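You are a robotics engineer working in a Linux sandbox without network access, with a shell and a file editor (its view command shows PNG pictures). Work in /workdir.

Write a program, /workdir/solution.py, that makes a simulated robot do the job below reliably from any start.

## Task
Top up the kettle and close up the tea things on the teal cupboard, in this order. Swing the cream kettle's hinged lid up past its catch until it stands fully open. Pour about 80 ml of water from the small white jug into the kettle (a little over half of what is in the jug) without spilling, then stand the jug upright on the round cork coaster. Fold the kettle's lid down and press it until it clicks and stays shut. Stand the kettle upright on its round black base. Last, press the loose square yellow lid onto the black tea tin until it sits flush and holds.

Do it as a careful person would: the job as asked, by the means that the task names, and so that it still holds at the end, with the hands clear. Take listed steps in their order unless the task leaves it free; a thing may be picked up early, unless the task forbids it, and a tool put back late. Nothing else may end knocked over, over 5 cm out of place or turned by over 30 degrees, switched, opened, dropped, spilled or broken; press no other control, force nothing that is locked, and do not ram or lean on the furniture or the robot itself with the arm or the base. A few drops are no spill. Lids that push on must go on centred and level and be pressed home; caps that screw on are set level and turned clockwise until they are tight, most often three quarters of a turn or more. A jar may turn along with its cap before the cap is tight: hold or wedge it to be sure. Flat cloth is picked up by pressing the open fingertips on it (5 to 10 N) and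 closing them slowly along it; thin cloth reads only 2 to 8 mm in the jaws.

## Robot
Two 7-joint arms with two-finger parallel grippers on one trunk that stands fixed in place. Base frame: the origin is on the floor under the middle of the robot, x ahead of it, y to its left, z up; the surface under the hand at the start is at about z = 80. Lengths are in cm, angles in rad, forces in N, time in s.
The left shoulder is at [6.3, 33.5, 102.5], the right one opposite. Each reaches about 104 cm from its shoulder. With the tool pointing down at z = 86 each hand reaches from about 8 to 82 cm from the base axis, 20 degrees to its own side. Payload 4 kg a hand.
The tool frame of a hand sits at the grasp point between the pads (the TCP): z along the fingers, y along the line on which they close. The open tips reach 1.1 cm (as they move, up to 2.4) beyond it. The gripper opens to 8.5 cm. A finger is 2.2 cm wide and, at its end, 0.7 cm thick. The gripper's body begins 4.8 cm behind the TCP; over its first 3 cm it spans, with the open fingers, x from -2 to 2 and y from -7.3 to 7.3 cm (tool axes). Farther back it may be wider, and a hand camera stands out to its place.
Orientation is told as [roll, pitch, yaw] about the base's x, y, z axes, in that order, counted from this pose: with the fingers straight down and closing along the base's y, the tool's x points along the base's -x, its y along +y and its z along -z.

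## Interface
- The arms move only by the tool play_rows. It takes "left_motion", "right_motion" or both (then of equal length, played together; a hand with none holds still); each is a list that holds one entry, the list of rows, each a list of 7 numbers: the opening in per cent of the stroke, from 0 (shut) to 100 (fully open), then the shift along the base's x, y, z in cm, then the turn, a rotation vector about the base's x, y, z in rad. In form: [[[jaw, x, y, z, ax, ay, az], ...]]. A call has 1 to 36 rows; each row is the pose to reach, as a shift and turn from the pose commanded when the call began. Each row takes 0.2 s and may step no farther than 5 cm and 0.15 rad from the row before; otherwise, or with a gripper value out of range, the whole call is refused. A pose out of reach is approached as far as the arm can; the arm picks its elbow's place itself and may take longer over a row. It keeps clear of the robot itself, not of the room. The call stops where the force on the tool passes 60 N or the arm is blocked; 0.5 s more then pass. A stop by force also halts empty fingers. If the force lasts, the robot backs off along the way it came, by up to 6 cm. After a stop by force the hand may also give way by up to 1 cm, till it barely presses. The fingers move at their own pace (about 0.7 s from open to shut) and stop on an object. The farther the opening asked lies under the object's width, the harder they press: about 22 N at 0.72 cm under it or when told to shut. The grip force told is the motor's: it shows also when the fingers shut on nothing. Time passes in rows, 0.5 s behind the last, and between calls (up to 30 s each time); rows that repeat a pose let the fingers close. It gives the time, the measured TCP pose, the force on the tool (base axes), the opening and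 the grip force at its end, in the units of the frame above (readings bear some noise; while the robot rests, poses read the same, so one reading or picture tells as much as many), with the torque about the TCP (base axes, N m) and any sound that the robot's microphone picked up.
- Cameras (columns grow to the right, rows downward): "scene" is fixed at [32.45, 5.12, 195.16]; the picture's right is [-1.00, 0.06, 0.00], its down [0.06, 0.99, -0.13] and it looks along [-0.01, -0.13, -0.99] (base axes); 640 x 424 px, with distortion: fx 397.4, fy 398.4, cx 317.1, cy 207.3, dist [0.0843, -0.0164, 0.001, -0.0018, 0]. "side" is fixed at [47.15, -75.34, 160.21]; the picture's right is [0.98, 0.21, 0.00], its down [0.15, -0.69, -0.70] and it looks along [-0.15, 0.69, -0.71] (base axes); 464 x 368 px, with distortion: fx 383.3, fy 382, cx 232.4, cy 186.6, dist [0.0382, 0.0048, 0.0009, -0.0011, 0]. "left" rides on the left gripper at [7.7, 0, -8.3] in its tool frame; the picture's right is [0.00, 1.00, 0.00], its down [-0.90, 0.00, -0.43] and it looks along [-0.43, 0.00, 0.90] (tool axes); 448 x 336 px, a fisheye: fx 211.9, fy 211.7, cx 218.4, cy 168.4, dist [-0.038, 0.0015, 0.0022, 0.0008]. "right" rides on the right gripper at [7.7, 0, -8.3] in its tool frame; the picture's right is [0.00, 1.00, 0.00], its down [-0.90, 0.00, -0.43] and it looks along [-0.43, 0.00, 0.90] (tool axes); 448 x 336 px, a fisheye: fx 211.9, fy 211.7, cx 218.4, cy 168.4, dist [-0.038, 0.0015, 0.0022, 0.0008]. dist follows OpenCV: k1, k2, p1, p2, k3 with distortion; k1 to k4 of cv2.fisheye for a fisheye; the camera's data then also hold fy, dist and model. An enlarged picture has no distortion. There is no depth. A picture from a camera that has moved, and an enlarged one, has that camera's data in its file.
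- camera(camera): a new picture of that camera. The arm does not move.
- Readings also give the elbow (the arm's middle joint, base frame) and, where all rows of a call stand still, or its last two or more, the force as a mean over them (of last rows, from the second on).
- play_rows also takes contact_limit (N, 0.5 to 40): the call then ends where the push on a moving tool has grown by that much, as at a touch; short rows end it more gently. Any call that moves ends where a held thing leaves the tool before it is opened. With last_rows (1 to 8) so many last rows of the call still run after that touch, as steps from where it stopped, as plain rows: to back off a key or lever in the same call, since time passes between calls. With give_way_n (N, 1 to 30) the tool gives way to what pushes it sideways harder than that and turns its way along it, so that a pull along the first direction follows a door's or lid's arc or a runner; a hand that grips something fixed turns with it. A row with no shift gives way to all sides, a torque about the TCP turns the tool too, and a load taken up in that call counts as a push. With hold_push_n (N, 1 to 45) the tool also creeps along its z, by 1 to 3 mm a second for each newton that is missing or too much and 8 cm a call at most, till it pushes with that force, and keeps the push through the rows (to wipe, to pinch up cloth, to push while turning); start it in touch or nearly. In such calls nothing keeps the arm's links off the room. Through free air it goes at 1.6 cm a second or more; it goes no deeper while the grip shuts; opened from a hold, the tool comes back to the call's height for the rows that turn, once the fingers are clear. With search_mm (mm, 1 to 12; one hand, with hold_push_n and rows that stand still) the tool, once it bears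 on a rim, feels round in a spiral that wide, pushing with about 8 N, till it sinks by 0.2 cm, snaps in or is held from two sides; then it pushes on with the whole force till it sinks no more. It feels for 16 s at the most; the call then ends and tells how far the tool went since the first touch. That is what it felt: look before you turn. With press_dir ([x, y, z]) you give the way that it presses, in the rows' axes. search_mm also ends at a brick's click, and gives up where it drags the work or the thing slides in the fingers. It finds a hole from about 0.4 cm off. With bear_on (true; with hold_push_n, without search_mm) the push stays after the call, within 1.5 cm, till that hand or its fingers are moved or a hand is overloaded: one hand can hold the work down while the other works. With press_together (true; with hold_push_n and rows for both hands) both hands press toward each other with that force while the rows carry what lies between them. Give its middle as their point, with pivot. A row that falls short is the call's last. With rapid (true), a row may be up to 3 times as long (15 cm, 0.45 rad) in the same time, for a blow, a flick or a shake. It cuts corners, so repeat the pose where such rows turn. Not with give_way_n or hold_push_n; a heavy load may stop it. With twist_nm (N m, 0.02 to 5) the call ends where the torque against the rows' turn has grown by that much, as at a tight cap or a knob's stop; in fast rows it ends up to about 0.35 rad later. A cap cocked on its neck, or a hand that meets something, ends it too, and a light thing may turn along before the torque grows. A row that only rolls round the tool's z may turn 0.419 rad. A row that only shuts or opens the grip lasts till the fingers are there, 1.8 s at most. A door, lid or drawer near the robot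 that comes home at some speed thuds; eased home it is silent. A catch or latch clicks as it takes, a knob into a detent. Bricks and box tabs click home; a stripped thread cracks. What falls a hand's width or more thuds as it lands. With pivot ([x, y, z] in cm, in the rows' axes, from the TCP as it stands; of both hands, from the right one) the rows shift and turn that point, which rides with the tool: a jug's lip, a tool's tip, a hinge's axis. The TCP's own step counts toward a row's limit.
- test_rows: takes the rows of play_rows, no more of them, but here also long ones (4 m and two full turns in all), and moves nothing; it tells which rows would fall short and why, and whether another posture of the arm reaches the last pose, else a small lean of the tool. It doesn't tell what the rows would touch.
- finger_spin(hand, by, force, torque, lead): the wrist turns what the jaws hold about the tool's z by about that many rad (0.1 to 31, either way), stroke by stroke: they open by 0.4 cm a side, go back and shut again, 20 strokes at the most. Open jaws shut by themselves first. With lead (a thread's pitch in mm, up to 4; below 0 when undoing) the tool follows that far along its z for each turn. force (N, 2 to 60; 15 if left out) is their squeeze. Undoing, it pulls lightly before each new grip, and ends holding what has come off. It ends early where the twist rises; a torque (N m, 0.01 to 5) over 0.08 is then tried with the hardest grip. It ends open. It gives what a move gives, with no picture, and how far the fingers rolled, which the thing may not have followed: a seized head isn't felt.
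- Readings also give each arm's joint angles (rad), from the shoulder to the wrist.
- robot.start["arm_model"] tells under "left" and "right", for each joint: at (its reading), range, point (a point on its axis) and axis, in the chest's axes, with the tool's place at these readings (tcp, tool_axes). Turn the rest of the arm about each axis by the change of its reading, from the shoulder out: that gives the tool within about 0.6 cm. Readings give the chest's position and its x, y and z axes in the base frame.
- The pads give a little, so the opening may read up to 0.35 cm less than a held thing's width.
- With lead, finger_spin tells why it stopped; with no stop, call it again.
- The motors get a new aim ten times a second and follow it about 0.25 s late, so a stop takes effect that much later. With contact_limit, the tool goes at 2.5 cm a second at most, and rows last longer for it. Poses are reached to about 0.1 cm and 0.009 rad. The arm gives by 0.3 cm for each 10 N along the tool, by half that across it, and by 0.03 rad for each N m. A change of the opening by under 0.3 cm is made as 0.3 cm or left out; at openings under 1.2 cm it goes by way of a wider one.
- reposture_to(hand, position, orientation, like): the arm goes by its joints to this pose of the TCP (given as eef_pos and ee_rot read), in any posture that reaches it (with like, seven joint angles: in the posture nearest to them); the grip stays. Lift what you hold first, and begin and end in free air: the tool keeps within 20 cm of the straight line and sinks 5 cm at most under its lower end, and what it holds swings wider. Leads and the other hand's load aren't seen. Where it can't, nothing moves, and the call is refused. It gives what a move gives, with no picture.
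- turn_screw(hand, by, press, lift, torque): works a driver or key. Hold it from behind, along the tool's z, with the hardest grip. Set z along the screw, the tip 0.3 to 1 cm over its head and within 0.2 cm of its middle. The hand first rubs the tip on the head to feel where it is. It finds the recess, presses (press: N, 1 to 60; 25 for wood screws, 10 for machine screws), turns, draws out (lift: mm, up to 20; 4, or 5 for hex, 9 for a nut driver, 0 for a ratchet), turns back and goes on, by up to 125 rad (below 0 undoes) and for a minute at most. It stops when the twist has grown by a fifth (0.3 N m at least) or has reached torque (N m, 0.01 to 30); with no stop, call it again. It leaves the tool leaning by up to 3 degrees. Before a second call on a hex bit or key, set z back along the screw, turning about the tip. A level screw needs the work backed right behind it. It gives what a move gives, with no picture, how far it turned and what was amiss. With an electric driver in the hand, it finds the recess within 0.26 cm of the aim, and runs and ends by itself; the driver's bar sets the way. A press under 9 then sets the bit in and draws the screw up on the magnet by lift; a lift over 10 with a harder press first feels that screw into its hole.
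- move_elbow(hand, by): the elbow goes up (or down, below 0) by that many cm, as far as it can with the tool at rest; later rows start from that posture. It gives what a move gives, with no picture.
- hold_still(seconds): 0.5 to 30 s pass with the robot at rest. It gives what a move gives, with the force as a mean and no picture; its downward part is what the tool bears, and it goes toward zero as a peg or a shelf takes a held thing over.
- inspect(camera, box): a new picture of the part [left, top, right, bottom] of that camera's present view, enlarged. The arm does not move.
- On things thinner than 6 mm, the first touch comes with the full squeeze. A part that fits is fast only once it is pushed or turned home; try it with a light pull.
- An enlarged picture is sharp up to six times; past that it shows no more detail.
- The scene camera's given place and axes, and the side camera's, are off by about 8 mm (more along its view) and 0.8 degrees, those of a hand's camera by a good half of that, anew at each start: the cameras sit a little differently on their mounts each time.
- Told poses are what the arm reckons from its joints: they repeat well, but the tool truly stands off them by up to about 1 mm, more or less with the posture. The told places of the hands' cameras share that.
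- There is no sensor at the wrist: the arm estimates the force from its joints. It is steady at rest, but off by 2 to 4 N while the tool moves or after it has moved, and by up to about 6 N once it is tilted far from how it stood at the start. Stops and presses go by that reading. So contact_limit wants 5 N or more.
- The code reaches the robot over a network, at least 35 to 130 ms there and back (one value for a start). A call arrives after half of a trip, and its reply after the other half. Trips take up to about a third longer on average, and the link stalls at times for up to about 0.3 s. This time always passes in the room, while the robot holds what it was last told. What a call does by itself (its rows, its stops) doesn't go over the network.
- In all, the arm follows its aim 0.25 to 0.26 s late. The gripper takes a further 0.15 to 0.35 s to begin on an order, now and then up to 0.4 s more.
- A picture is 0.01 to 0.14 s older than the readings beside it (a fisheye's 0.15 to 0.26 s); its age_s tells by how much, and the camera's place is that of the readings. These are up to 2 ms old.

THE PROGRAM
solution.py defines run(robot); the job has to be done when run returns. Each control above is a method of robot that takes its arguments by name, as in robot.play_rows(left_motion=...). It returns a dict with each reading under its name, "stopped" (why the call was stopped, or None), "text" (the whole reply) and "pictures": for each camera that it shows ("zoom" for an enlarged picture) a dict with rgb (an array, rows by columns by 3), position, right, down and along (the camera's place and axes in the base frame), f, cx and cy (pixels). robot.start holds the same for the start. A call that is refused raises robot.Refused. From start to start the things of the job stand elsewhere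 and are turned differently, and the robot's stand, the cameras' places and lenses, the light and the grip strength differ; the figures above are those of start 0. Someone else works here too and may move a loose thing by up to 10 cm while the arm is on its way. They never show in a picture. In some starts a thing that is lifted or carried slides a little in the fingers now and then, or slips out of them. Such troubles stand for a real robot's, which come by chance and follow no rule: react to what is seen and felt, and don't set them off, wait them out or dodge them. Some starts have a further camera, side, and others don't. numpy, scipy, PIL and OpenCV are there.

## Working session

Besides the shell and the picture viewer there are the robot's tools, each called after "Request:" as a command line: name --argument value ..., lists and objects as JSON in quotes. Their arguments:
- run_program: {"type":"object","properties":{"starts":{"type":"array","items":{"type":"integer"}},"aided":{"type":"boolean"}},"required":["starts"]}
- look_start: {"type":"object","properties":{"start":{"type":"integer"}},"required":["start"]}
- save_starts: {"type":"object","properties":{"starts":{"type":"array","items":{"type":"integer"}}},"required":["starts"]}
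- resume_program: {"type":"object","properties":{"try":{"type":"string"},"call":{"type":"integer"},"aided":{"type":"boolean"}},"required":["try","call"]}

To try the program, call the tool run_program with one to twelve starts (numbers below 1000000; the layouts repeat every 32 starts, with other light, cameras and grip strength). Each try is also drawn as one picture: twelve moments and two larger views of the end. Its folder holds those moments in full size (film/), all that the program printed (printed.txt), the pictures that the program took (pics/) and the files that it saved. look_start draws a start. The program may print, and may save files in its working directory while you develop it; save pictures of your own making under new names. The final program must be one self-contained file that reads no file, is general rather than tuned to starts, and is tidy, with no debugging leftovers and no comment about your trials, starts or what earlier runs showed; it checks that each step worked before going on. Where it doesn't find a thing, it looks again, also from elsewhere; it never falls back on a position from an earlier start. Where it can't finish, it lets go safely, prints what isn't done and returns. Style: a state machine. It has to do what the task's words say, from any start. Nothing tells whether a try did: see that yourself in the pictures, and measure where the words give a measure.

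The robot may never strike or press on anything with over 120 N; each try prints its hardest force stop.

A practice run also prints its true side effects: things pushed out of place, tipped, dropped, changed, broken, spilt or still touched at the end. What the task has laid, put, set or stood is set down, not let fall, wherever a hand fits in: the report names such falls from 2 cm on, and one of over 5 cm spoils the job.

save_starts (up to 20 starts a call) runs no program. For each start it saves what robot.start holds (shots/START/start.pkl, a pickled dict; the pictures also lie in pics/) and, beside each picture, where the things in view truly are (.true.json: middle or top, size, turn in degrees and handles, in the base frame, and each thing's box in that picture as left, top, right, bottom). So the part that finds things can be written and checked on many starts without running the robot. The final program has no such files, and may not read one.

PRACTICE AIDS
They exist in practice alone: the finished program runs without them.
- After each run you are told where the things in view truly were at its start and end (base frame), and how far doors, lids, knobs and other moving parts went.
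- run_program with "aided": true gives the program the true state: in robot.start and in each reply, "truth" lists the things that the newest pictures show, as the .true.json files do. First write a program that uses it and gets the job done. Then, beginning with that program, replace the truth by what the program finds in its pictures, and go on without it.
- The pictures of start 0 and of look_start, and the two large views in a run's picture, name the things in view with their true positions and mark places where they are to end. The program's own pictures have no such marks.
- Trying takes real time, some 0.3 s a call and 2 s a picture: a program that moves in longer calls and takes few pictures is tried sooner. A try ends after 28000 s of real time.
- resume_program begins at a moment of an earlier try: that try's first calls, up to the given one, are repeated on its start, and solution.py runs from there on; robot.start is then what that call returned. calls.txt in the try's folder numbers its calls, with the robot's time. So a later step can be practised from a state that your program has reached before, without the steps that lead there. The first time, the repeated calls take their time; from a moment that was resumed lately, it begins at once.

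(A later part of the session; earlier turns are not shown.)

```bash
cd /workdir; cat src/e_vision* src/e_water*
```

```text
# ----------------------------------------------------------------------------- how the things look

# Weights on the logarithms of red, green and blue that make a material stand out from what is round it.
DARK, LIGHT, GREY, CORK, YELLOW = (0.8, -1.6, 0), (0.6, 0, 0.4), (2, -2, 0), (0.7, 0, -0.7), (0.4, 0.4, -0.8)
Part = namedtuple("Part", "rings points normals tone")


def solid(rings, tone=None):
    """A surface through rings of points, capped at both ends. One without a tone only hides things."""
    rings = np.asarray(rings, float)
    caps = [(ring + ring.mean(axis=0))[None] / 2 for ring in rings[[0, -1]]]
    points = np.repeat(np.concatenate([caps[0], rings, caps[1]]), 2, axis=0)[1:-1]
    normals = np.cross(np.roll(points, -1, axis=1) - np.roll(points, 1, axis=1), np.gradient(points, axis=0))
    return Part(rings, points[1:-1], unit(normals)[1:-1], tone)


def round_rings(profile, beak=((0, 1), (0, 0)), beak_width=1.0, chord=-99.0):
    """Rings of the given heights and radii, drawn out to a beak or cut off by a chord on the side of -x."""
    angles = circle(48)
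    bulge = np.maximum(0, 1 - np.hypot(angles - np.pi, 0.1) / beak_width) ** 2 / (1 - 0.1 / beak_width) ** 2
    return np.array([np.c_[np.maximum(chord, radii * np.cos(angles)), radii * np.sin(angles), np.full(48, height)]
                     for height, radius in profile for radii in [radius + np.interp(height, *beak) * bulge]])


def square_rings(profile, straight):
    """Rings of the given heights and half widths, with straight sides of a half length and round corners."""
    ways = np.c_[np.cos(circle(64)), np.sin(circle(64))]
    rings = []
    for height, half in profile:
        square = half * ways / abs(ways).max(axis=1, keepdims=True)
        core = square.clip(-straight, straight)
        rings.append(np.c_[core + (half - straight) * unit(square - core), np.full(64, height)])
    return np.array(rings)


def tube_rings(path, half_width, half_thickness):
    """Oval rings along a smooth curve through points (x, z)."""
    path = CubicSpline(np.arange(len(path)), path)(np.linspace(0, len(path) - 1, 3 * len(path) - 2))
    centres = np.insert(path, 1, 0, axis=1)
    across = np.cross(unit(np.gradient(centres, axis=0)), (0, 1, 0))
    angles = circle(12)[:, None]
    return centres[:, None] + half_width * np.cos(angles) * (0, 1, 0) + half_thickness * np.sin(angles) * across[:, None]


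JUG_PROFILE = ((0, 2.68), (1.25, 3.13), (2.25, 3.44), (3.0, 3.68), (3.75, 3.77), (4.5, 3.7), (5.4, 3.52), (6.25, 3.32),
               (7.25, 3.11), (8.25, 2.98), (9.0, 3.01), (9.95, 3.13), (10.13, 3.04))
KETTLE_LID = round_rings([(19.2, 5.1), (19.8, 5.83), (20.07, 5.83), (20.42, 4.6), (20.7, 2.0)], chord=-4.3)
KETTLE_PARTS = [
    solid(round_rings([(height, np.interp(height, (1.6, 7.6, 19.7), (7.92, 7.38, 5.98))) for height in np.linspace(1.6, 19.7, 16)],
                      ((15.5, 19.7), (0, 2.18)), 0.67), LIGHT),
    solid(round_rings([(19.3, 5.58), (19.32, 5.58)], ((0, 1), (2.1, 2.1)), 0.66), DARK),
    solid(tube_rings([(6.8, 17.8), (8.7, 18.0), (10.55, 17.6), (11.7, 16.2), (12.1, 13), (12.3, 9.5), (12.1, 6.3),
                      (11.0, 4.9), (9.7, 4.45), (8.0, 4.2)], 1.13, 1.28), DARK)]
SHAPES = {
    "kettle": KETTLE_PARTS + [solid(KETTLE_LID[1:], DARK)],
    "open kettle": KETTLE_PARTS + [solid(apply(turn(y=LID_SWING, about=HINGE), KETTLE_LID), DARK)],
    "jug": [solid(round_rings(JUG_PROFILE, ((7.5, 10), (0, 0.85)), 0.74), LIGHT),
            solid(tube_rings([(3.23, 8.19), (5.0, 8.89), (6.57, 7.97), (7.07, 6.3), (6.21, 4.59), (4.99, 3.39), (3.72, 2.73)],
                             0.68, 0.48), LIGHT)],
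    "coaster": [solid(round_rings([(0.13, 5.0), (0.6, 5.0)]), CORK)],
    "base": [solid(round_rings([(0.3, 9.05), (2.3, 8.93)]), DARK)],
    "laden base": [solid(round_rings([(0.5, 8.95), (2.3, 8.93)]), GREY)],
    "lid": [solid(square_rings([(0.05, 3.96), (0.75, 3.96), (0.77, 3.83), (1.53, 3.83), (1.76, 3.64)], 2.34), YELLOW)],
    "tin": [solid(square_rings([(11.23, 3.57), (11.25, 3.57)], 2.14), DARK), solid(square_rings([(0, 3.7), (9.5, 3.7)], 2.2))],
    "plug": [solid(square_rings([(0.8, 2.2), (2.8, 2.2)], 1.5), DARK)],
}
# The pale strips on the open fingers' sides, in the tool frame.
PADS = [solid([[(x, side * 4.73 + y, z) for y, z in np.r_[
    np.linspace((0.255, -2.5), (0.255, 0.2), 20), np.linspace((-0.255, 0.2), (-0.255, -2.5), 20),
    np.linspace((-0.2, -2.57), (0.2, -2.57), 8)]] for x in (1.099, 1.1)], LIGHT) for side in (-1, 1)]


def hand_outline(gap):
    """Convex pieces that cover the fingers and the palm in the tool frame, each as its corners."""
    tip, knuckle = 2.4 - 1.3 * (gap / 8.5) ** 2, 6.0 + 1.3 * gap / 8.5
    sections = [(tip, 1.15, gap / 2, gap / 2 + 0.8), (tip - 3.7, 1.15, gap / 2, gap / 2 + 1.4),
                (tip - 4.6, 1.5, gap / 2 - 0.3, knuckle), (-8.5, 2.0, 1.0, knuckle)]
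    corners = [[(x, y, z) for x in (-half, half) for y in (inner, outer)] for z, half, inner, outer in sections]
    pieces = [np.array(near + far) * (1, side, 1) for near, far in zip(corners, corners[1:]) for side in (-1, 1)]
    return pieces + [np.array([(x, y, z) for x, z in ((2, -4.8), (-2, -4.8), (3.8, -9), (-2, -9)) for y in (-3.5, 3.5)])]


def robot_pieces(planner, hand, tool, gap):
    """Convex pieces that cover the fingers of a hand and the whole other arm."""
    ball = unit(np.array([way for way in product((-1, 0, 1), repeat=3) if any(way)], float))
    return ([apply(tool, corners) for corners in hand_outline(gap)]
            + [centre + 1.15 * radius * ball for centre, radius in zip(*planner.body(OTHER[hand]))])


def pieces_of(shape, pose):
    """A shape as convex pieces, each with its tone."""
    return [(apply(pose, part.rings[index:index + 2].reshape(-1, 3)), part.tone)
            for part in shape for index in range(len(part.rings) - 1)]


# ----------------------------------------------------------------------------- pictures

CAMERA_MOUNT = rigid(np.array([[0, 1, 0], [-0.9024, 0, -0.4309], [-0.4309, 0, 0.9024]]).T, (7.7, 0, -8.4))
PAD_BOXES = ((90, 180, 170, 290), (265, 180, 345, 290))
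FISHEYE_RADIUS = 215


class View:
    """A picture, the pose of its camera, and convex pieces of the robot that hide things in it."""

    def __init__(self, picture, pose, blockers=()):
        self.pose, self.eye, self.blockers = pose, pose[:3, 3], [(piece, None) for piece in blockers]
        self.focal, self.centre = picture["f"], np.array([picture["cx"], picture["cy"]])
        self.fisheye = picture.get("dist")
        self.size = np.array(picture["rgb"].shape[1::-1])
        self.logs = cv2.GaussianBlur(np.log(picture["rgb"] + np.float32(12)), (0, 0), 0.8)

    def project(self, points):
        local = (points - self.eye) @ self.pose[:3, :3]
        if self.fisheye is None:
            return local[..., :2] / np.maximum(local[..., 2:], 1e-2) * self.focal + self.centre
        angle = np.arctan2(np.linalg.norm(local[..., :2], axis=-1), local[..., 2])[..., None]
        bent = angle * np.polyval(np.r_[self.fisheye[::-1], 1], angle ** 2)
        return unit(local[..., :2]) * bent * self.focal + self.centre

    def colours(self, pixels):
        """The logarithms of the colours at a table of pixels."""
        return cv2.remap(self.logs, pixels.astype(np.float32), None, cv2.INTER_LINEAR, borderMode=cv2.BORDER_REPLICATE)

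    def cover(self, pixels, pieces):
        """The distance and the tone of the nearest piece at each pixel."""
        pieces = list(pieces) + self.blockers
        starts = np.cumsum([0] + [len(corners) for corners, _ in pieces])
        corners = np.vstack([corners for corners, _ in pieces])
        middles = np.add.reduceat(corners, starts[:-1]) / np.diff(starts)[:, None] - self.eye
        depths, drawn = np.linalg.norm(middles, axis=1), self.project(corners).clip(-9999, 9999).round().astype(np.int32)
        labels = np.full(self.size[::-1], len(pieces), np.int32)
        for index in np.argsort(-depths):
            if middles[index] @ self.pose[:3, 2] > 1:
                cv2.fillConvexPoly(labels, cv2.convexHull(drawn[starts[index]:starts[index + 1]]), int(index))
        columns, rows = np.moveaxis(pixels.clip(0, self.size - 1).round().astype(int), -1, 0)
        table = np.array([(depth + 1.5, *tone) if tone else (depth, 0, 0, 0) for depth, (_, tone) in zip(depths, pieces)]
                         + [(np.inf, 0, 0, 0)])
        return table[labels[rows, columns], 0], table[labels[rows, columns], 1:]

    def frames(self, pixels):
        inside = ((pixels > 3) & (pixels < self.size - 4)).all(axis=-1)
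        return inside if self.fisheye is None else inside & (np.linalg.norm(pixels - self.centre, axis=-1) < FISHEYE_RADIUS)

    def outline(self, shape, pose, others=()):
        """The points on a shape's outline that can be seen, their outward normals and their tones."""
        eye, found = apply(inverse(pose), self.eye), []
        for part in shape:
            facing = (part.normals * (eye - part.points)).sum(axis=-1, keepdims=True)
            table = np.concatenate([part.points, part.normals, facing], axis=-1)
            for first, second in ((table[:-1], table[1:]), (table[1::2], np.roll(table[1::2], 1, axis=1))) if part.tone else ():
                crossing = first[..., 6] * second[..., 6] < 0
                first, second = first[crossing], second[crossing]
                between = first + (second - first) * first[:, 6:] / (first[:, 6:] - second[:, 6:])
                found.append(np.c_[between[:, :3], unit(between[:, 3:6]), np.tile(part.tone, (len(between), 1))])
        points, normals, tones = np.hsplit(np.vstack(found), 3)
        distances = np.linalg.norm(points - eye, axis=1)
        margins = (0.08 + 2 * distances / self.focal)[:, None] * normals
        pixels = self.project(apply(pose, [points + margins, points - margins]))
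        depths, (outer, inner) = self.cover(pixels, pieces_of(shape, pose) + list(others))
        seen = np.flatnonzero(self.frames(pixels[0]) & (depths[0] > distances) & (outer != tones).any(axis=1)
                              & ((inner == tones).all(axis=1) | np.isinf(depths[1])))
        cells = np.c_[unit(points - eye) * np.linalg.norm(points.mean(axis=0) - eye) / (0.06 * np.ptp(points, axis=0).max() ** 0.6), tones][seen].round()
        seen = seen[np.unique(cells, axis=0, return_index=True)[1]]
        return points[seen], normals[seen], tones[seen]

    def contrast(self, outline, poses, width):
        """For each pose, how many points of an outline have their tone inside and another outside."""
        points, normals, tones = outline
        if not len(points):
            return np.zeros(len(poses))
        inner, outer = (self.colours(self.project(apply(poses, points + side * width * normals))) for side in (-1, 1))
        return (((inner - outer) * tones).sum(axis=-1) / 0.4).clip(-0.5, 1).sum(axis=1)

    def edges(self, outline, pose, reach):
        """The edge within reach of each point of an outline: its pixel, its normal in cm per pixel, its strength."""
        points, normals, tones = outline
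        pixels = self.project(apply(pose, points))
        out = (self.project(apply(pose, points + 0.01 * normals)) - pixels) / 0.01
        along = unit(self.project(apply(pose, points + 0.01 * unit(np.cross(normals, points - apply(inverse(pose), self.eye))))) - pixels)
        out -= along * (out * along).sum(axis=1, keepdims=True)
        scale = np.linalg.norm(out, axis=1, keepdims=True)
        pitch = np.maximum(reach * scale / 10, 0.4)
        step = unit(out) * pitch
        line = pixels[:, None] + np.arange(-14, 15)[:, None] * step[:, None]
        profile = (sum(self.colours(line + side * along[:, None]) for side in (-1.5, 0, 1.5)) * tones[:, None]).sum(axis=-1)
        fall = -gaussian_filter1d(profile, 1.5, order=1)[:, 3:-3] * np.hypot(1.25, 1.2 / pitch)
        peaks = (fall[:, 1:-1] >= fall[:, :-2]) & (fall[:, 1:-1] > fall[:, 2:])
        best = (peaks * np.minimum(fall[:, 1:-1], 0.5) * np.hanning(35)[7:-7]).argmax(axis=1)
        before, peak, after = np.take_along_axis(fall, best[:, None] + np.arange(3), axis=1).T
        found = (peak >= before) & (peak > after)
        where = best - 10 + 0.5 * (before - after) / np.where(found, before + after - 2 * peak, np.inf)
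        return pixels + where[:, None] * step, unit(out) / scale, peak * found


Fit = namedtuple("Fit", "pose support count")


def moved(pose, frame, change):
    """A pose after shifts and turns (six numbers, or rows of them) in another frame."""
    change = np.asarray(change, float)
    motion = np.tile(np.eye(4), change.shape[:-1] + (1, 1))
    motion[..., :3, :3], motion[..., :3, 3] = Rotation.from_rotvec(change[..., 3:]).as_matrix(), change[..., :3]
    return frame @ motion @ inverse(frame) @ pose


def best_pose(views, shape, guess, poses, width, others=()):
    """Of poses near a guess, the one whose outline stands out best, and how well it does."""
    outlines = [view.outline(shape, guess, others) for view in views]
    scores = sum(view.contrast(outline, poses, width) for view, outline in zip(views, outlines))
    return poses[scores.argmax()], scores.max() / (sum(len(outline[0]) for outline in outlines) + 20)


def fit(views, shape, guess, frame, leeway, others=(), start=None, reaches=(0.6, 0.35, 0.2, 0.12), weight=0.4):
    """Move a shape, by about its leeway along and round the axes of a frame, until its outline lies on edges."""
    pose = guess if start is None else start
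    motion = inverse(frame) @ pose @ inverse(guess) @ frame
    leeway = np.array(leeway) + 1e-9
    change = (np.r_[motion[:3, 3], rotation_between(np.eye(4), motion)] / leeway).clip(-9, 9)
    for reach in reaches:
        outlines = [(view, view.outline(shape, pose, others)) for view in views]
        found = [(view, outline[0], *view.edges(outline, pose, reach)) for view, outline in outlines if len(outline[0])]
        if not found:
            return Fit(pose, 0.0, 0)
        trust = np.concatenate([(strength / 0.2 - 0.3).clip(0, 1) for *_, strength in found])
        spread = np.concatenate([np.hypot(reach / 2.5, 0.5 * np.linalg.norm(normals, axis=1)) for *_, normals, _ in found])
        for _ in range(5):
            poses = moved(guess, frame, (change + np.r_[np.zeros((1, 6)), 0.01 * np.eye(6)]) * leeway)
            errors = np.hstack([((view.project(apply(poses, points)) - pixels) * normals).sum(axis=-1)
                                for view, points, pixels, normals, _ in found]) / spread
            slopes, weights = (errors[1:] - errors[0]) / 0.01, weight * trust / (1 + errors[0] ** 2) ** 2
            change = change - np.linalg.solve(slopes * weights @ slopes.T + np.eye(6), slopes * weights @ errors[0] + change)
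        pose = moved(guess, frame, change * leeway)
    return Fit(pose, (trust * (abs(errors[0]) < 2)).mean(), len(trust))


def grid(*spans):
    """All combinations of six changes, each given as its extent to either side and its step."""
    return np.array(list(product(*(np.arange(-round(extent / step), round(extent / step) + 0.5) * step for extent, step in spans))))


STILL = (0, 1)


def leeway_of(shape, pose, length, angle):
    """The frame in which a standing thing may be off, and by how much. One raised on another may lean too."""
    frame = shift(*apply(pose, (0, 0, shape[0].rings[..., 2].max())))
    raised, turns = pose[2, 3] > TABLE + 1, np.ptp(np.linalg.norm(shape[0].rings[-1], axis=1)) > 0.01
    return frame, np.array([length, length, raised * length / 4, raised * angle / 3, raised * angle / 3, turns * angle])


def locate(views, shape, guess, others):
    """Fit a thing that stands near a guess."""
    frame, leeway = leeway_of(shape, guess, 2.0, 0.3)
    start = guess
    for width, changes in ((0.4, grid((2.4, 0.4), (2.4, 0.4), STILL, STILL, STILL, (leeway[5], 0.1))),
                           (0.3, grid((0.6, 0.3), (0.6, 0.3), STILL, *[(1.6 * leeway[3], 0.04)] * 2, STILL)),
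                           (0.2, grid((0.6, 0.2), (0.6, 0.2), STILL, STILL, STILL, (0.6 * leeway[5], 0.04)))):
        start, _ = best_pose(views, shape, start, moved(start, leeway_of(shape, start, 0, 0)[0], changes), width, others)
    return fit(views, shape, guess, frame, leeway, others, start, (0.5, 0.35, 0.2, 0.12))


def relocate(views, shape, guess, others):
    """Fit a thing that has most likely stayed where it was."""
    stayed = fit(views, shape, guess, *leeway_of(shape, guess, 0.25, 0.04), others, reaches=(0.4, 0.3, 0.2, 0.12))
    strayed = locate(views, shape, guess, others)
    return strayed if strayed.support > stayed.support + 0.15 else stayed


def scan(views, shape, guesses, extent, turning=STILL, others=()):
    """Each guess, shifted along its x and y and turned to where the shape stands out best. The best come first."""
    changes = grid((extent, 0.8), (extent, 0.8), STILL, STILL, STILL, turning)
    found = [best_pose(views, shape, guess, moved(guess, guess, changes), 0.6, others) for guess in guesses]
    return [pose for pose, _ in sorted(found, key=lambda entry: -entry[1])]


def merit(found):
    return found.support * found.count ** 0.3


def search(views, shape, spots, others):
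    """Fit a thing that stands somewhere round one of the spots, turned any way."""
    guesses = [scan(views, shape, [place @ turn(z=angle) for angle in circle(10)], 1.6, (0.3, 0.1), others)[0]
               for place in scan(views, shape, spots, 4.8, STILL, others)[:5]]
    return max((locate(views, shape, guess, others) for guess in guesses), key=merit)


def teal_share(views, spots, others):
    """For a table of spots on the top, the share of the views that show teal there. Steep views count most."""
    seen = teal = 1e-9
    for view in views:
        pixels = view.project(spots)
        weights = view.frames(pixels) * np.isinf(view.cover(pixels, others)[0]) * unit(view.eye - spots)[..., 2] ** 3
        seen, teal = seen + weights, teal + weights * (view.colours(pixels) @ (-1, 1, 0) > 0.2)
    return np.where(seen > 0.01, teal / seen, np.nan)


def cylinders_over(spots, taken):
    """Cylinders that cover the spots taken by unknown things, which count as about as high as they are wide."""
    depths, cylinders = 0.5 * cv2.distanceTransform(taken.astype(np.uint8), cv2.DIST_L2, 3), []
    while depths.max() > 0.6 and len(cylinders) < 16:
        depth, spot = depths.max(), spots[np.unravel_index(depths.argmax(), depths.shape)]
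        cylinders.append((*spot[:2], depth + 1.3, 0, min(2 * depth, 6)))
        depths[np.linalg.norm(spots - spot, axis=-1) < depth + 0.8] = 0
    return cylinders


def locate_held(views, shape, guess, tool, swivel, rock):
    """Fit a thing that may have slid along the pads, swivelled between them and rocked, by about those angles."""
    leeway = np.array([0.5, 0.2, 0.5, rock, swivel, rock])
    poses = moved(guess, tool, np.random.default_rng(0).normal(size=(5000, 6)) * leeway)
    scores = sum(view.contrast(view.outline(shape, guess), poses, 0.3) for view in views)
    return max((fit(views, shape, guess, tool, leeway, (), start, (0.4, 0.3, 0.2, 0.12))
                for start in [guess, *poses[np.argsort(-scores)[:8]]]), key=merit)


def fit_mount(views, tool, mount):
    """The camera's pose on the tool, from pictures of the open fingers."""
    camera = tool @ mount
    start, _ = best_pose(views, PADS, tool, moved(tool, camera, grid(*[(1.3, 0.1)] * 3, *[STILL] * 3)), 0.1)
    seen = fit(views, PADS, tool, camera, [0.5] * 3 + [0.008] * 3, (), start, (0.25, 0.15, 0.08, 0.04, 0.03, 0.03), 1.0)
    return inverse(seen.pose) @ camera if seen.support > 0.4 else mount


# ----------------------------------------------------------------------------- the water in the jug

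JUG_WALL, JUG_FLOOR, JUG_SILL, MENISCUS = 0.38, 0.5, (-3.08, 10.0), 0.27


def inner_radius(height):
    return np.interp(height, *np.transpose(JUG_PROFILE)) - JUG_WALL


def volume_under(point, tilt):
    """The ml that the tilted jug holds under the level plane through a point (x, z) of it."""
    heights = np.linspace(JUG_FLOOR, 10, 400)
    radii = inner_radius(heights)
    edge = np.clip((point[0] + (point[1] - heights) / np.tan(max(tilt, 1e-6))) / radii, -1, 1)
    return (radii ** 2 * (np.arccos(-edge) + edge * np.sqrt(1 - edge ** 2))).mean() * (10 - JUG_FLOOR)


def tilt_that_keeps(volume):
    tilts = np.linspace(np.pi / 2, 0.5, 60)
    return np.interp(volume, [volume_under(JUG_SILL, tilt) for tilt in tilts], tilts)



def water_seen(view, jug):
    """The ml in the upright jug, from where its far wall turns from warm white to bluish. None if that is not seen."""
    eye = apply(inverse(jug), view.eye)
    levels = np.arange(1.2, 8.0, 0.025)
    heights, sides = np.meshgrid(levels, np.arctan2(-eye[1], -eye[0]) + np.linspace(-0.7, 0.7, 60))
    wall = np.dstack([inner_radius(heights) * np.cos(sides), inner_radius(heights) * np.sin(sides), heights])
    at_rim = wall + (eye - wall) * (JUG_SILL[1] - wall[..., 2:]) / (eye[2] - wall[..., 2:])
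    seen = np.linalg.norm(at_rim[..., :2], axis=-1) < inner_radius(JUG_SILL[1]) - 0.2
    warmth = view.colours(view.project(apply(jug, wall))) @ (1, -0.5, -0.5)
    rise = (gaussian_filter1d(warmth, 4, order=1) * seen).sum(axis=0) / (seen.sum(axis=0) + 10)
    lines, _ = find_peaks(rise, height=max(0.0013, 0.6 * rise.max()))
    return volume_under((0, levels[lines[0]] - MENISCUS), 0) if len(lines) else None
```

```bash
cd /workdir; cat src/f_eyes* src/g_choices*
```

```text
# ----------------------------------------------------------------------------- looking

# For each thing: the point to look at, the radius round it that has to be seen, and from how far.
SIGHTS = {"kettle": ((2.5, 0, 18), 8, 28), "jug": ((1.8, 0, 7), 4.5, 23), "coaster": ((0, 0, 0.6), 4, 25),
          "base": ((0, 0, 2), 6.5, 28), "tin": ((0, 0, 11), 4, 19), "lid": ((0, 0, 1.5), 4, 20)}
# The slants to look from, with their costs.
FROM_ABOVE, ASLANT = ((0, 0), (0.2, 0.6), (0.4, 1.8), (0.6, 4)), ((0.5, 0), (0.42, 0.7), (0.58, 1))
# By about how much each thing may swivel between the pads and rock.
PLAY = {"kettle": (0.22, 0.015), "jug": (0.1, 0.1), "lid": (0.1, 0.015)}
LEAST_SUPPORT, LEAST_POINTS = 0.35, 16


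class Eyes:
    """Finds and measures the things with the hands' cameras."""

    def __init__(self, world, planner, controls):
        self.world, self.planner, self.controls = world, planner, controls
        self.mounts = {hand: CAMERA_MOUNT for hand in SIDES}
        self.lenses, self.last_view = {}, None

    def shape(self, name):
        if name == "kettle" and self.world.kettle_open:
            return SHAPES["open kettle"]
        return SHAPES["laden base" if name == "base" and self.world.bears("base") else name]

    def others(self, name=None):
        return [piece for other in SIGHTS if other != name and other in self.world.poses
                for piece in pieces_of(self.shape(other), self.world.poses[other])]

    def view(self, hand, picture):
        tool = self.controls.pose(hand)
        return View(picture, tool @ self.mounts[hand], robot_pieces(self.planner, hand, tool, self.controls.gap(hand)))

    def picture(self, hand):
        self.lenses[hand] = self.controls.call("camera", camera=hand)["pictures"][hand]
        return self.view(hand, self.lenses[hand])

    def enlarge(self, hand, box):
        return self.controls.call("inspect", camera=hand, box=[int(edge) for edge in box])["pictures"]["zoom"]

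    def close_up(self, hand, name, margin):
        """An enlarged picture of what a hand's camera can see of a thing, or None if that is too little."""
        whole, pose = self.view(hand, self.lenses[hand]), self.world.poses[name]
        points = apply(pose, whole.outline(self.shape(name), pose, self.others(name))[0])
        if len(points) < LEAST_POINTS:
            return None
        pixels = whole.project(points)
        margins = margin * whole.focal / np.linalg.norm(points - whole.eye, axis=1, keepdims=True)
        low, high = (pixels - margins).min(axis=0), (pixels + margins).max(axis=0)
        reach = np.clip((high - low) / 2, 25, 125)
        middle = np.clip((low + high) / 2, reach, whole.size - reach)
        self.last_view = self.view(hand, self.enlarge(hand, np.r_[middle - reach, middle + reach]))
        return self.last_view

    def calibrate(self, hand):
        """Find how the camera sits on its mount from where it sees the pads of the open fingers."""
        tool = self.controls.pose(hand)
        views = [View(self.enlarge(hand, box), tool @ self.mounts[hand]) for box in PAD_BOXES]
        self.mounts[hand] = fit_mount(views, tool, self.mounts[hand])

    def survey(self, outward):
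        """Look over the whole top, from the parked hands and from that far to their sides, and note where everything stands."""
        for hand in SIDES:
            self.controls.park(hand)
            if hand not in self.lenses:
                self.calibrate(hand)
        views = []
        for hand in SIDES:
            self.controls.travel(hand, overview_options(hand, outward))
            views.append(self.picture(hand))
            self.controls.park(hand)
            views.append(self.picture(hand))
        self.take_stock(views)

    def take_stock(self, views):
        """Find the cupboard's top and what stands on it."""
        xs, ys = np.arange(10, 100, 0.5), np.arange(-70, 70, 0.5)
        spots = np.stack(np.meshgrid(xs, ys, [TABLE], indexing="ij"), axis=-1)[:, :, 0]
        bare = teal_share(views, spots, []) > 0.1
        across = bare.sum(axis=0) > 30
        if across.sum() < 60:
            raise Unseen("the cupboard cannot be found")
        wall = self.world.wall = 1.7 + np.median([xs[np.flatnonzero(column)[-1]] for column in bare.T[across]])
        first, last = ys[across][[0, -1]]
        places = [standing(x, y) for x in np.arange(wall - CUPBOARD_DEPTH + 4, wall, 9) for y in np.arange(first + 6, last, 9)]
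        for name in ("kettle", "base", "lid", "coaster", "tin", "jug"):
            if not self.find(name, views, places):
                raise Unseen(f"the {name} cannot be found")
        sockets = [shift(wall, y, z) @ turn(y=-np.pi / 2) for y in np.arange(first - 9, last + 10, 9) for z in (90, 99)]
        self.world.poses["plug"] = shift(*scan(views, SHAPES["plug"], sockets, 4.8, STILL, self.others())[0][:3, 3])

        self.world.poses.pop("clutter", None)
        inside = (abs(spots[..., 0] - wall + CUPBOARD_DEPTH / 2) < CUPBOARD_DEPTH / 2 - 3) & (ys > first + 1) & (ys < last - 1)
        unexplained = inside & (self.world.room(spots + (0, 0, 0.3), 0.0, on_table=True) > 1.5)
        self.world.clutter = cylinders_over(spots, unexplained & (teal_share(views, spots, self.others()) < 0.4))
        if self.world.clutter:
            self.world.poses["clutter"] = standing(0, 0)

    def find(self, name, views, places):
        """Search for a thing on the top and on its seat, and tell whether it was found. A covered seat has not moved."""
        poses, others = self.world.poses, self.others(name)
        if name in ("tin", "base") and self.world.bears(name):
            return True
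        under, height = SEATS.get(name, (None, 0))
        seat = [standing(*poses[under][:2, 3], 0, TABLE + height)] if under in poses else []
        found = max((search(views, self.shape(name), spots, others) for spots in (places, seat) if spots), key=merit)
        found = self.with_lid_checked(name, views, found)
        if found.support > LEAST_SUPPORT:
            poses[name] = self.settled(name, found.pose)
        return found.support > LEAST_SUPPORT

    def with_lid_checked(self, name, views, found):
        """For the kettle, the better fit of the two with its lid open and shut."""
        if name == "kettle":
            guess = found.pose if found.support > LEAST_SUPPORT else self.world.poses.get(name, found.pose)
            rival = locate(views, SHAPES["kettle" if self.world.kettle_open else "open kettle"], guess, self.others(name))
            if rival.support > max(found.support, LEAST_SUPPORT) + 0.1:
                self.world.kettle_open, found = not self.world.kettle_open, rival
        return found

    def settled(self, name, pose):
        """The jug's pose at the height of what it stands on."""
        if name != "jug":
            return pose
        on_coaster = np.linalg.norm((pose - self.world.poses["coaster"])[:2, 3]) < 5
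        return standing(*pose[:2, 3], yaw_of(pose), TABLE + on_coaster * SEATS["jug"][1])

    def study(self, name, hand=None, slants=FROM_ABOVE):
        """Go where a thing is seen well and measure it. Gives the hand that looked."""
        point, radius, distance = SIGHTS[name]
        point = apply(self.world.poses[name], point)
        outline = point + radius * np.c_[np.cos(circle(6)), np.sin(circle(6)), np.zeros(6)]
        options = [option._replace(cost=option.cost + 12 * self.world.hidden(
            apply(option.poses[0], CAMERA_MOUNT[:3, 3]), outline, [name])) for option in look_options(point, distance, slants)]
        route = self.planner.insist(lambda: cheapest_first(
            route for hand in ([hand] if hand else SIDES)
            for route in self.planner.routes(hand, options, 8.5, tight=1.5, keep=40, tries=5)), f"look at the {name}")
        self.controls.openings[route.hand] = 8.5
        self.controls.move(route.hand, route.way, BRISK, rest=2)
        view = self.close_up(route.hand, name, 1.5)
        if not view:
            raise Unseen(f"the {name} is hidden")
        found = self.with_lid_checked(name, [view], locate([view], self.shape(name), self.world.poses[name], self.others(name)))
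        self.accept(name, found)
        return route.hand

    def accept(self, name, found):
        if found.support < LEAST_SUPPORT:
            raise Unseen(f"the {name} is no longer where it was")
        self.world.poses[name] = self.settled(name, found.pose)

    def confirm(self, name, hand):
        """Measure a thing from where a hand is, and tell whether it could. If not, the other hand checks that it is still there."""
        shape, guess, others = self.shape(name), self.world.poses[name], self.others(name)
        view = self.close_up(hand, name, 1.5)
        if view:
            self.accept(name, relocate([view], shape, guess, others))
            return True
        view = self.close_up(OTHER[hand], name, 1.5)
        if view:
            self.accept(name, locate([view], shape, guess, others)._replace(pose=guess))
        return False

    def hold_on(self, name, hand):
        """The tool's pose in the frame of the thing that it holds. The other hand sees best how the kettle hangs."""
        poses, tool, (swivel, rock) = self.world.poses, self.controls.pose(hand), PLAY[name]
        far = name == "kettle" and self.close_up(OTHER[hand], name, 3.0)
        if far:
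            found = locate_held([far], self.shape(name), poses[name], tool, swivel, rock)
            if found.support > LEAST_SUPPORT:
                poses[name], swivel = turn(*rotation_between(poses[name], found.pose), about=tool[:3, 3]) @ poses[name], 0.02
        view = self.close_up(hand, name, 0.3)
        if view:
            found = locate_held([view], self.shape(name), poses[name], tool, swivel, rock)
            if found.support < LEAST_SUPPORT:
                raise Unseen(f"the {name} does not lie in the fingers as it should")
            poses[name] = found.pose
        return inverse(poses[name]) @ tool


# ----------------------------------------------------------------------------- looking ahead

KNOB_OPENING, HANDLE_OPENING, JUG_WIDTH = 4.6, 5.0, 7.1
JUG_LIFT, LID_LIFT = 2.0, 3.0


def cheapest_first(routes):
    return sorted(routes, key=lambda route: route.cost)


def varied(routes, count):
    """The first of the routes that differ in their hand or hold."""
    firsts = {}
    for route in routes:
        firsts.setdefault((route.hand, id(route.detail[1])), route)
    return list(firsts.values())[:count]


class Choices:
    """Chooses hands, holds and places so that the steps that follow can be done too."""

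    def __init__(self, world, planner):
        self.world, self.planner = world, planner

    @contextmanager
    def supposing(self, kettle_open=None, **poses):
        before = dict(self.world.poses), self.world.kettle_open
        self.world.poses.update(poses)
        if kettle_open is not None:
            self.world.kettle_open = kettle_open
        try:
            yield
        finally:
            self.world.poses, self.world.kettle_open = before

    def either_hand(self, options, gap, **how):
        options = list(options)
        return cheapest_first(route for hand in SIDES for route in self.planner.routes(hand, options, gap, **how))

    def swings(self, opening, **how):
        with self.supposing(kettle_open=not opening):
            options = swing_options(self.world.poses["kettle"], opening)
            return self.either_hand(options, KNOB_OPENING, touch=["kettle"], **how)

    def pours(self, hand, hold, **how):
        options = pour_options(self.world.poses["kettle"], hold)
        return self.planner.routes(hand, options, JUG_WIDTH, Load("jug", inverse(hold)), **how)

    def takes(self, name, **how):
        pose = self.world.poses[name]
        if name == "kettle":
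            return self.either_hand(kettle_take_options(pose), HANDLE_OPENING, touch=[name], **how)
        holds, lift = (JUG_TOP_HOLDS, JUG_LIFT) if name == "jug" else (LID_HOLDS, LID_LIFT)
        return self.either_hand(take_options([(pose, 0)], holds, lift), 8.5, touch=[name], **how)

    def puts(self, name, hand, hold, stands, onto=(), hang=KETTLE_HANG, **how):
        if name == "kettle":
            options, gap = kettle_put_options(hold, hang, stands), HANDLE_OPENING
        else:
            options, gap = put_options(hold, stands, JUG_LIFT if name == "jug" else LID_LIFT), 8.5
        return self.planner.routes(hand, options, gap, Load(name, inverse(hold)), touch=onto, **how)

    def transfers(self, name, stands, onto=(), **how):
        """Pairs of routes that take a thing and put it on one of the stands, the cheapest first."""
        pairs = [(take, put) for take in varied(self.takes(name, keep=40, **how), 5 * self.planner.effort)
                 for put in self.puts(name, take.hand, take.detail[1], stands, onto, joints=take.joints, **how)]
        return sorted(pairs, key=lambda pair: pair[0].cost + pair[1].cost)

    def seats(self, name):
        """The ways in which a thing may stand on its seat. The kettle's handle and switch keep off the mains cord."""
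        under, height = SEATS[name]
        pose = self.world.poses[under]
        stands = [standing(*pose[:2, 3], yaw_of(pose) + angle, TABLE + height) for angle in circle(4 if name == "lid" else 24)]
        if name != "kettle":
            return [(stand, 0.0) for stand in stands]
        cords = [np.arctan2(*apply(inverse(stand), self.world.poses["plug"][:3, 3])[1::-1]) for stand in stands]
        return list(zip(stands, np.interp(np.degrees(cords), (-180, -110, -60, 30, 70, 110, 180), (2, 2, 6, 6, 0, 0, 2))))

    def own_room(self, name, poses):
        """The free distance round a thing at each of the poses on the table."""
        spheres = np.array(SPHERES[name])
        return self.world.room(apply(poses, spheres[:, :3]), spheres[:, 3], {name: np.True_}, np.True_).min(axis=1)

    def free_stands(self, name, spacing, count):
        """Places on the bare top where a thing could stand, costed by their distance from where it is."""
        here = self.world.poses[name]
        front = self.world.wall - CUPBOARD_DEPTH + (10 if name == "kettle" else 6)
        spots = [here[:2, 3]] + list(product(np.arange(front, self.world.wall - 6, spacing), np.arange(-30, 31, spacing)))
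        stands = np.array([standing(x, y, yaw) for (x, y), yaw in product(spots, circle(count))])
        room = self.own_room(name, stands)
        return [(stand, apart(here, stand)[0] / 8 + max(0, 3 - free)) for stand, free in zip(stands, room) if free > 1.5]

    def pouring_take(self, **how):
        """A way to take the jug from the side, where it stands, from which it can be poured."""
        options = take_options([(self.world.poses["jug"], 0)], JUG_SIDE_HOLDS, JUG_LIFT)
        found = []
        with self.supposing(kettle_open=True):
            for take in self.either_hand(options, 8.5, touch=["jug"], **how):
                hold = take.detail[1]
                pours = self.pours(take.hand, hold, joints=take.joints, **how)
                if len(pours) > 1:
                    direct = self.puts("jug", take.hand, hold, self.seats("jug"), ["coaster"], joints=pours[0].joints)
                    found.append(take._replace(cost=take.cost + pours[0].cost + (direct[0].cost if direct else 4)))
        return min(found, key=lambda take: take.cost, default=None)

    def pouring_holds(self, **how):
        """The hands and holds with which the kettle could be filled with ease, the best first."""
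        found = []
        with self.supposing(kettle_open=True):
            for hold, cost in JUG_SIDE_HOLDS:
                options = [option for option in pour_options(self.world.poses["kettle"], hold, heights=(4.0, 5.5))
                           if self.planner.hand_room(np.array(option.poses[:9]), JUG_WIDTH, Load("jug", inverse(hold))).min() > how["tight"]]
                for hand in SIDES:
                    routes = self.planner.routes(hand, options, JUG_WIDTH, ignore=["jug"], keep=8, tries=6, **how)
                    if routes and routes[0].cost < 5:
                        found.append((routes[0].cost + cost, hand, hold))
        return sorted(found, key=lambda entry: entry[0])

    def jug_move(self, **how):
        """Routes that move the jug to where it can be taken for pouring."""
        stands = self.free_stands("jug", 7.0, 12)
        tried, found = [], []
        for _, hand, hold in self.pouring_holds(**how):
            with self.supposing(kettle_open=True):
                options = take_options(stands, [(hold, 0)], JUG_LIFT)
                takes = self.planner.routes(hand, options, 8.5, ignore=["jug"], keep=60, tries=5, **how)
            for stand in [take.detail[0] for take in takes if id(take.detail[0]) not in tried][:3]:
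                tried.append(id(stand))
                with self.supposing(jug=stand):
                    take = self.pouring_take(**how)
                pairs = take and self.transfers("jug", [(stand, 0)], tight=0.4)
                if pairs:
                    found.append((take.cost + pairs[0][0].cost + pairs[0][1].cost, pairs[0]))
            if len(found) >= 3:
                break
        return min(found, key=lambda entry: entry[0], default=(0, None))[1]

    def slides(self, stands):
        """For each of the stands in turn that can be reached, a route that slides the kettle there by its handle."""
        here = self.world.poses["kettle"]
        grips = self.either_hand(take_options([(here, 0)], KETTLE_HOLDS, 0.1), HANDLE_OPENING, touch=["kettle"], tight=0.3)
        needed = min(1.2, self.own_room("kettle", here[None])[0] - 0.2)
        for stand in stands if grips else []:
            paths = [(sliding(here, stand, long_way, lead), 2 * long_way + 0.3 * abs(lead))
                     for long_way, lead in product((0, 1), (0, -1, 1))]
            paths = [(path, cost) for path, cost in paths if self.own_room("kettle", path).min() > needed]
            found = []
            for grip in varied(grips, 6):
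                hold = grip.detail[1]
                options = [Option(list(shift(z=0.1) @ path @ hold), cost) for path, cost in paths]
                for slide in self.planner.routes(grip.hand, options, HANDLE_OPENING, Load("kettle", inverse(hold)),
                                                 joints=grip.joints, tight=min(0.3, needed), tries=1):
                    found.append(grip._replace(poses=grip.poses[:2] + slide.poses, detail=stand, cost=grip.cost + slide.cost))
            if found:
                yield cheapest_first(found)[0]

    def kettle_slide(self, serves):
        """A route that slides the kettle to where it serves. Near places with the handle to the right come first."""
        ranked = sorted(self.free_stands("kettle", 6.0, 8), key=lambda entry: (
            entry[1] + 1.5 * entry[0][1, 0] + max(0, entry[0][0, 3] - 50) / 4 + self.planner.random.uniform(0, self.planner.effort)))
        for route in islice(self.slides(stand for stand, _ in ranked), 8):
            with self.supposing(kettle=route.detail):
                if serves():
                    return route
```

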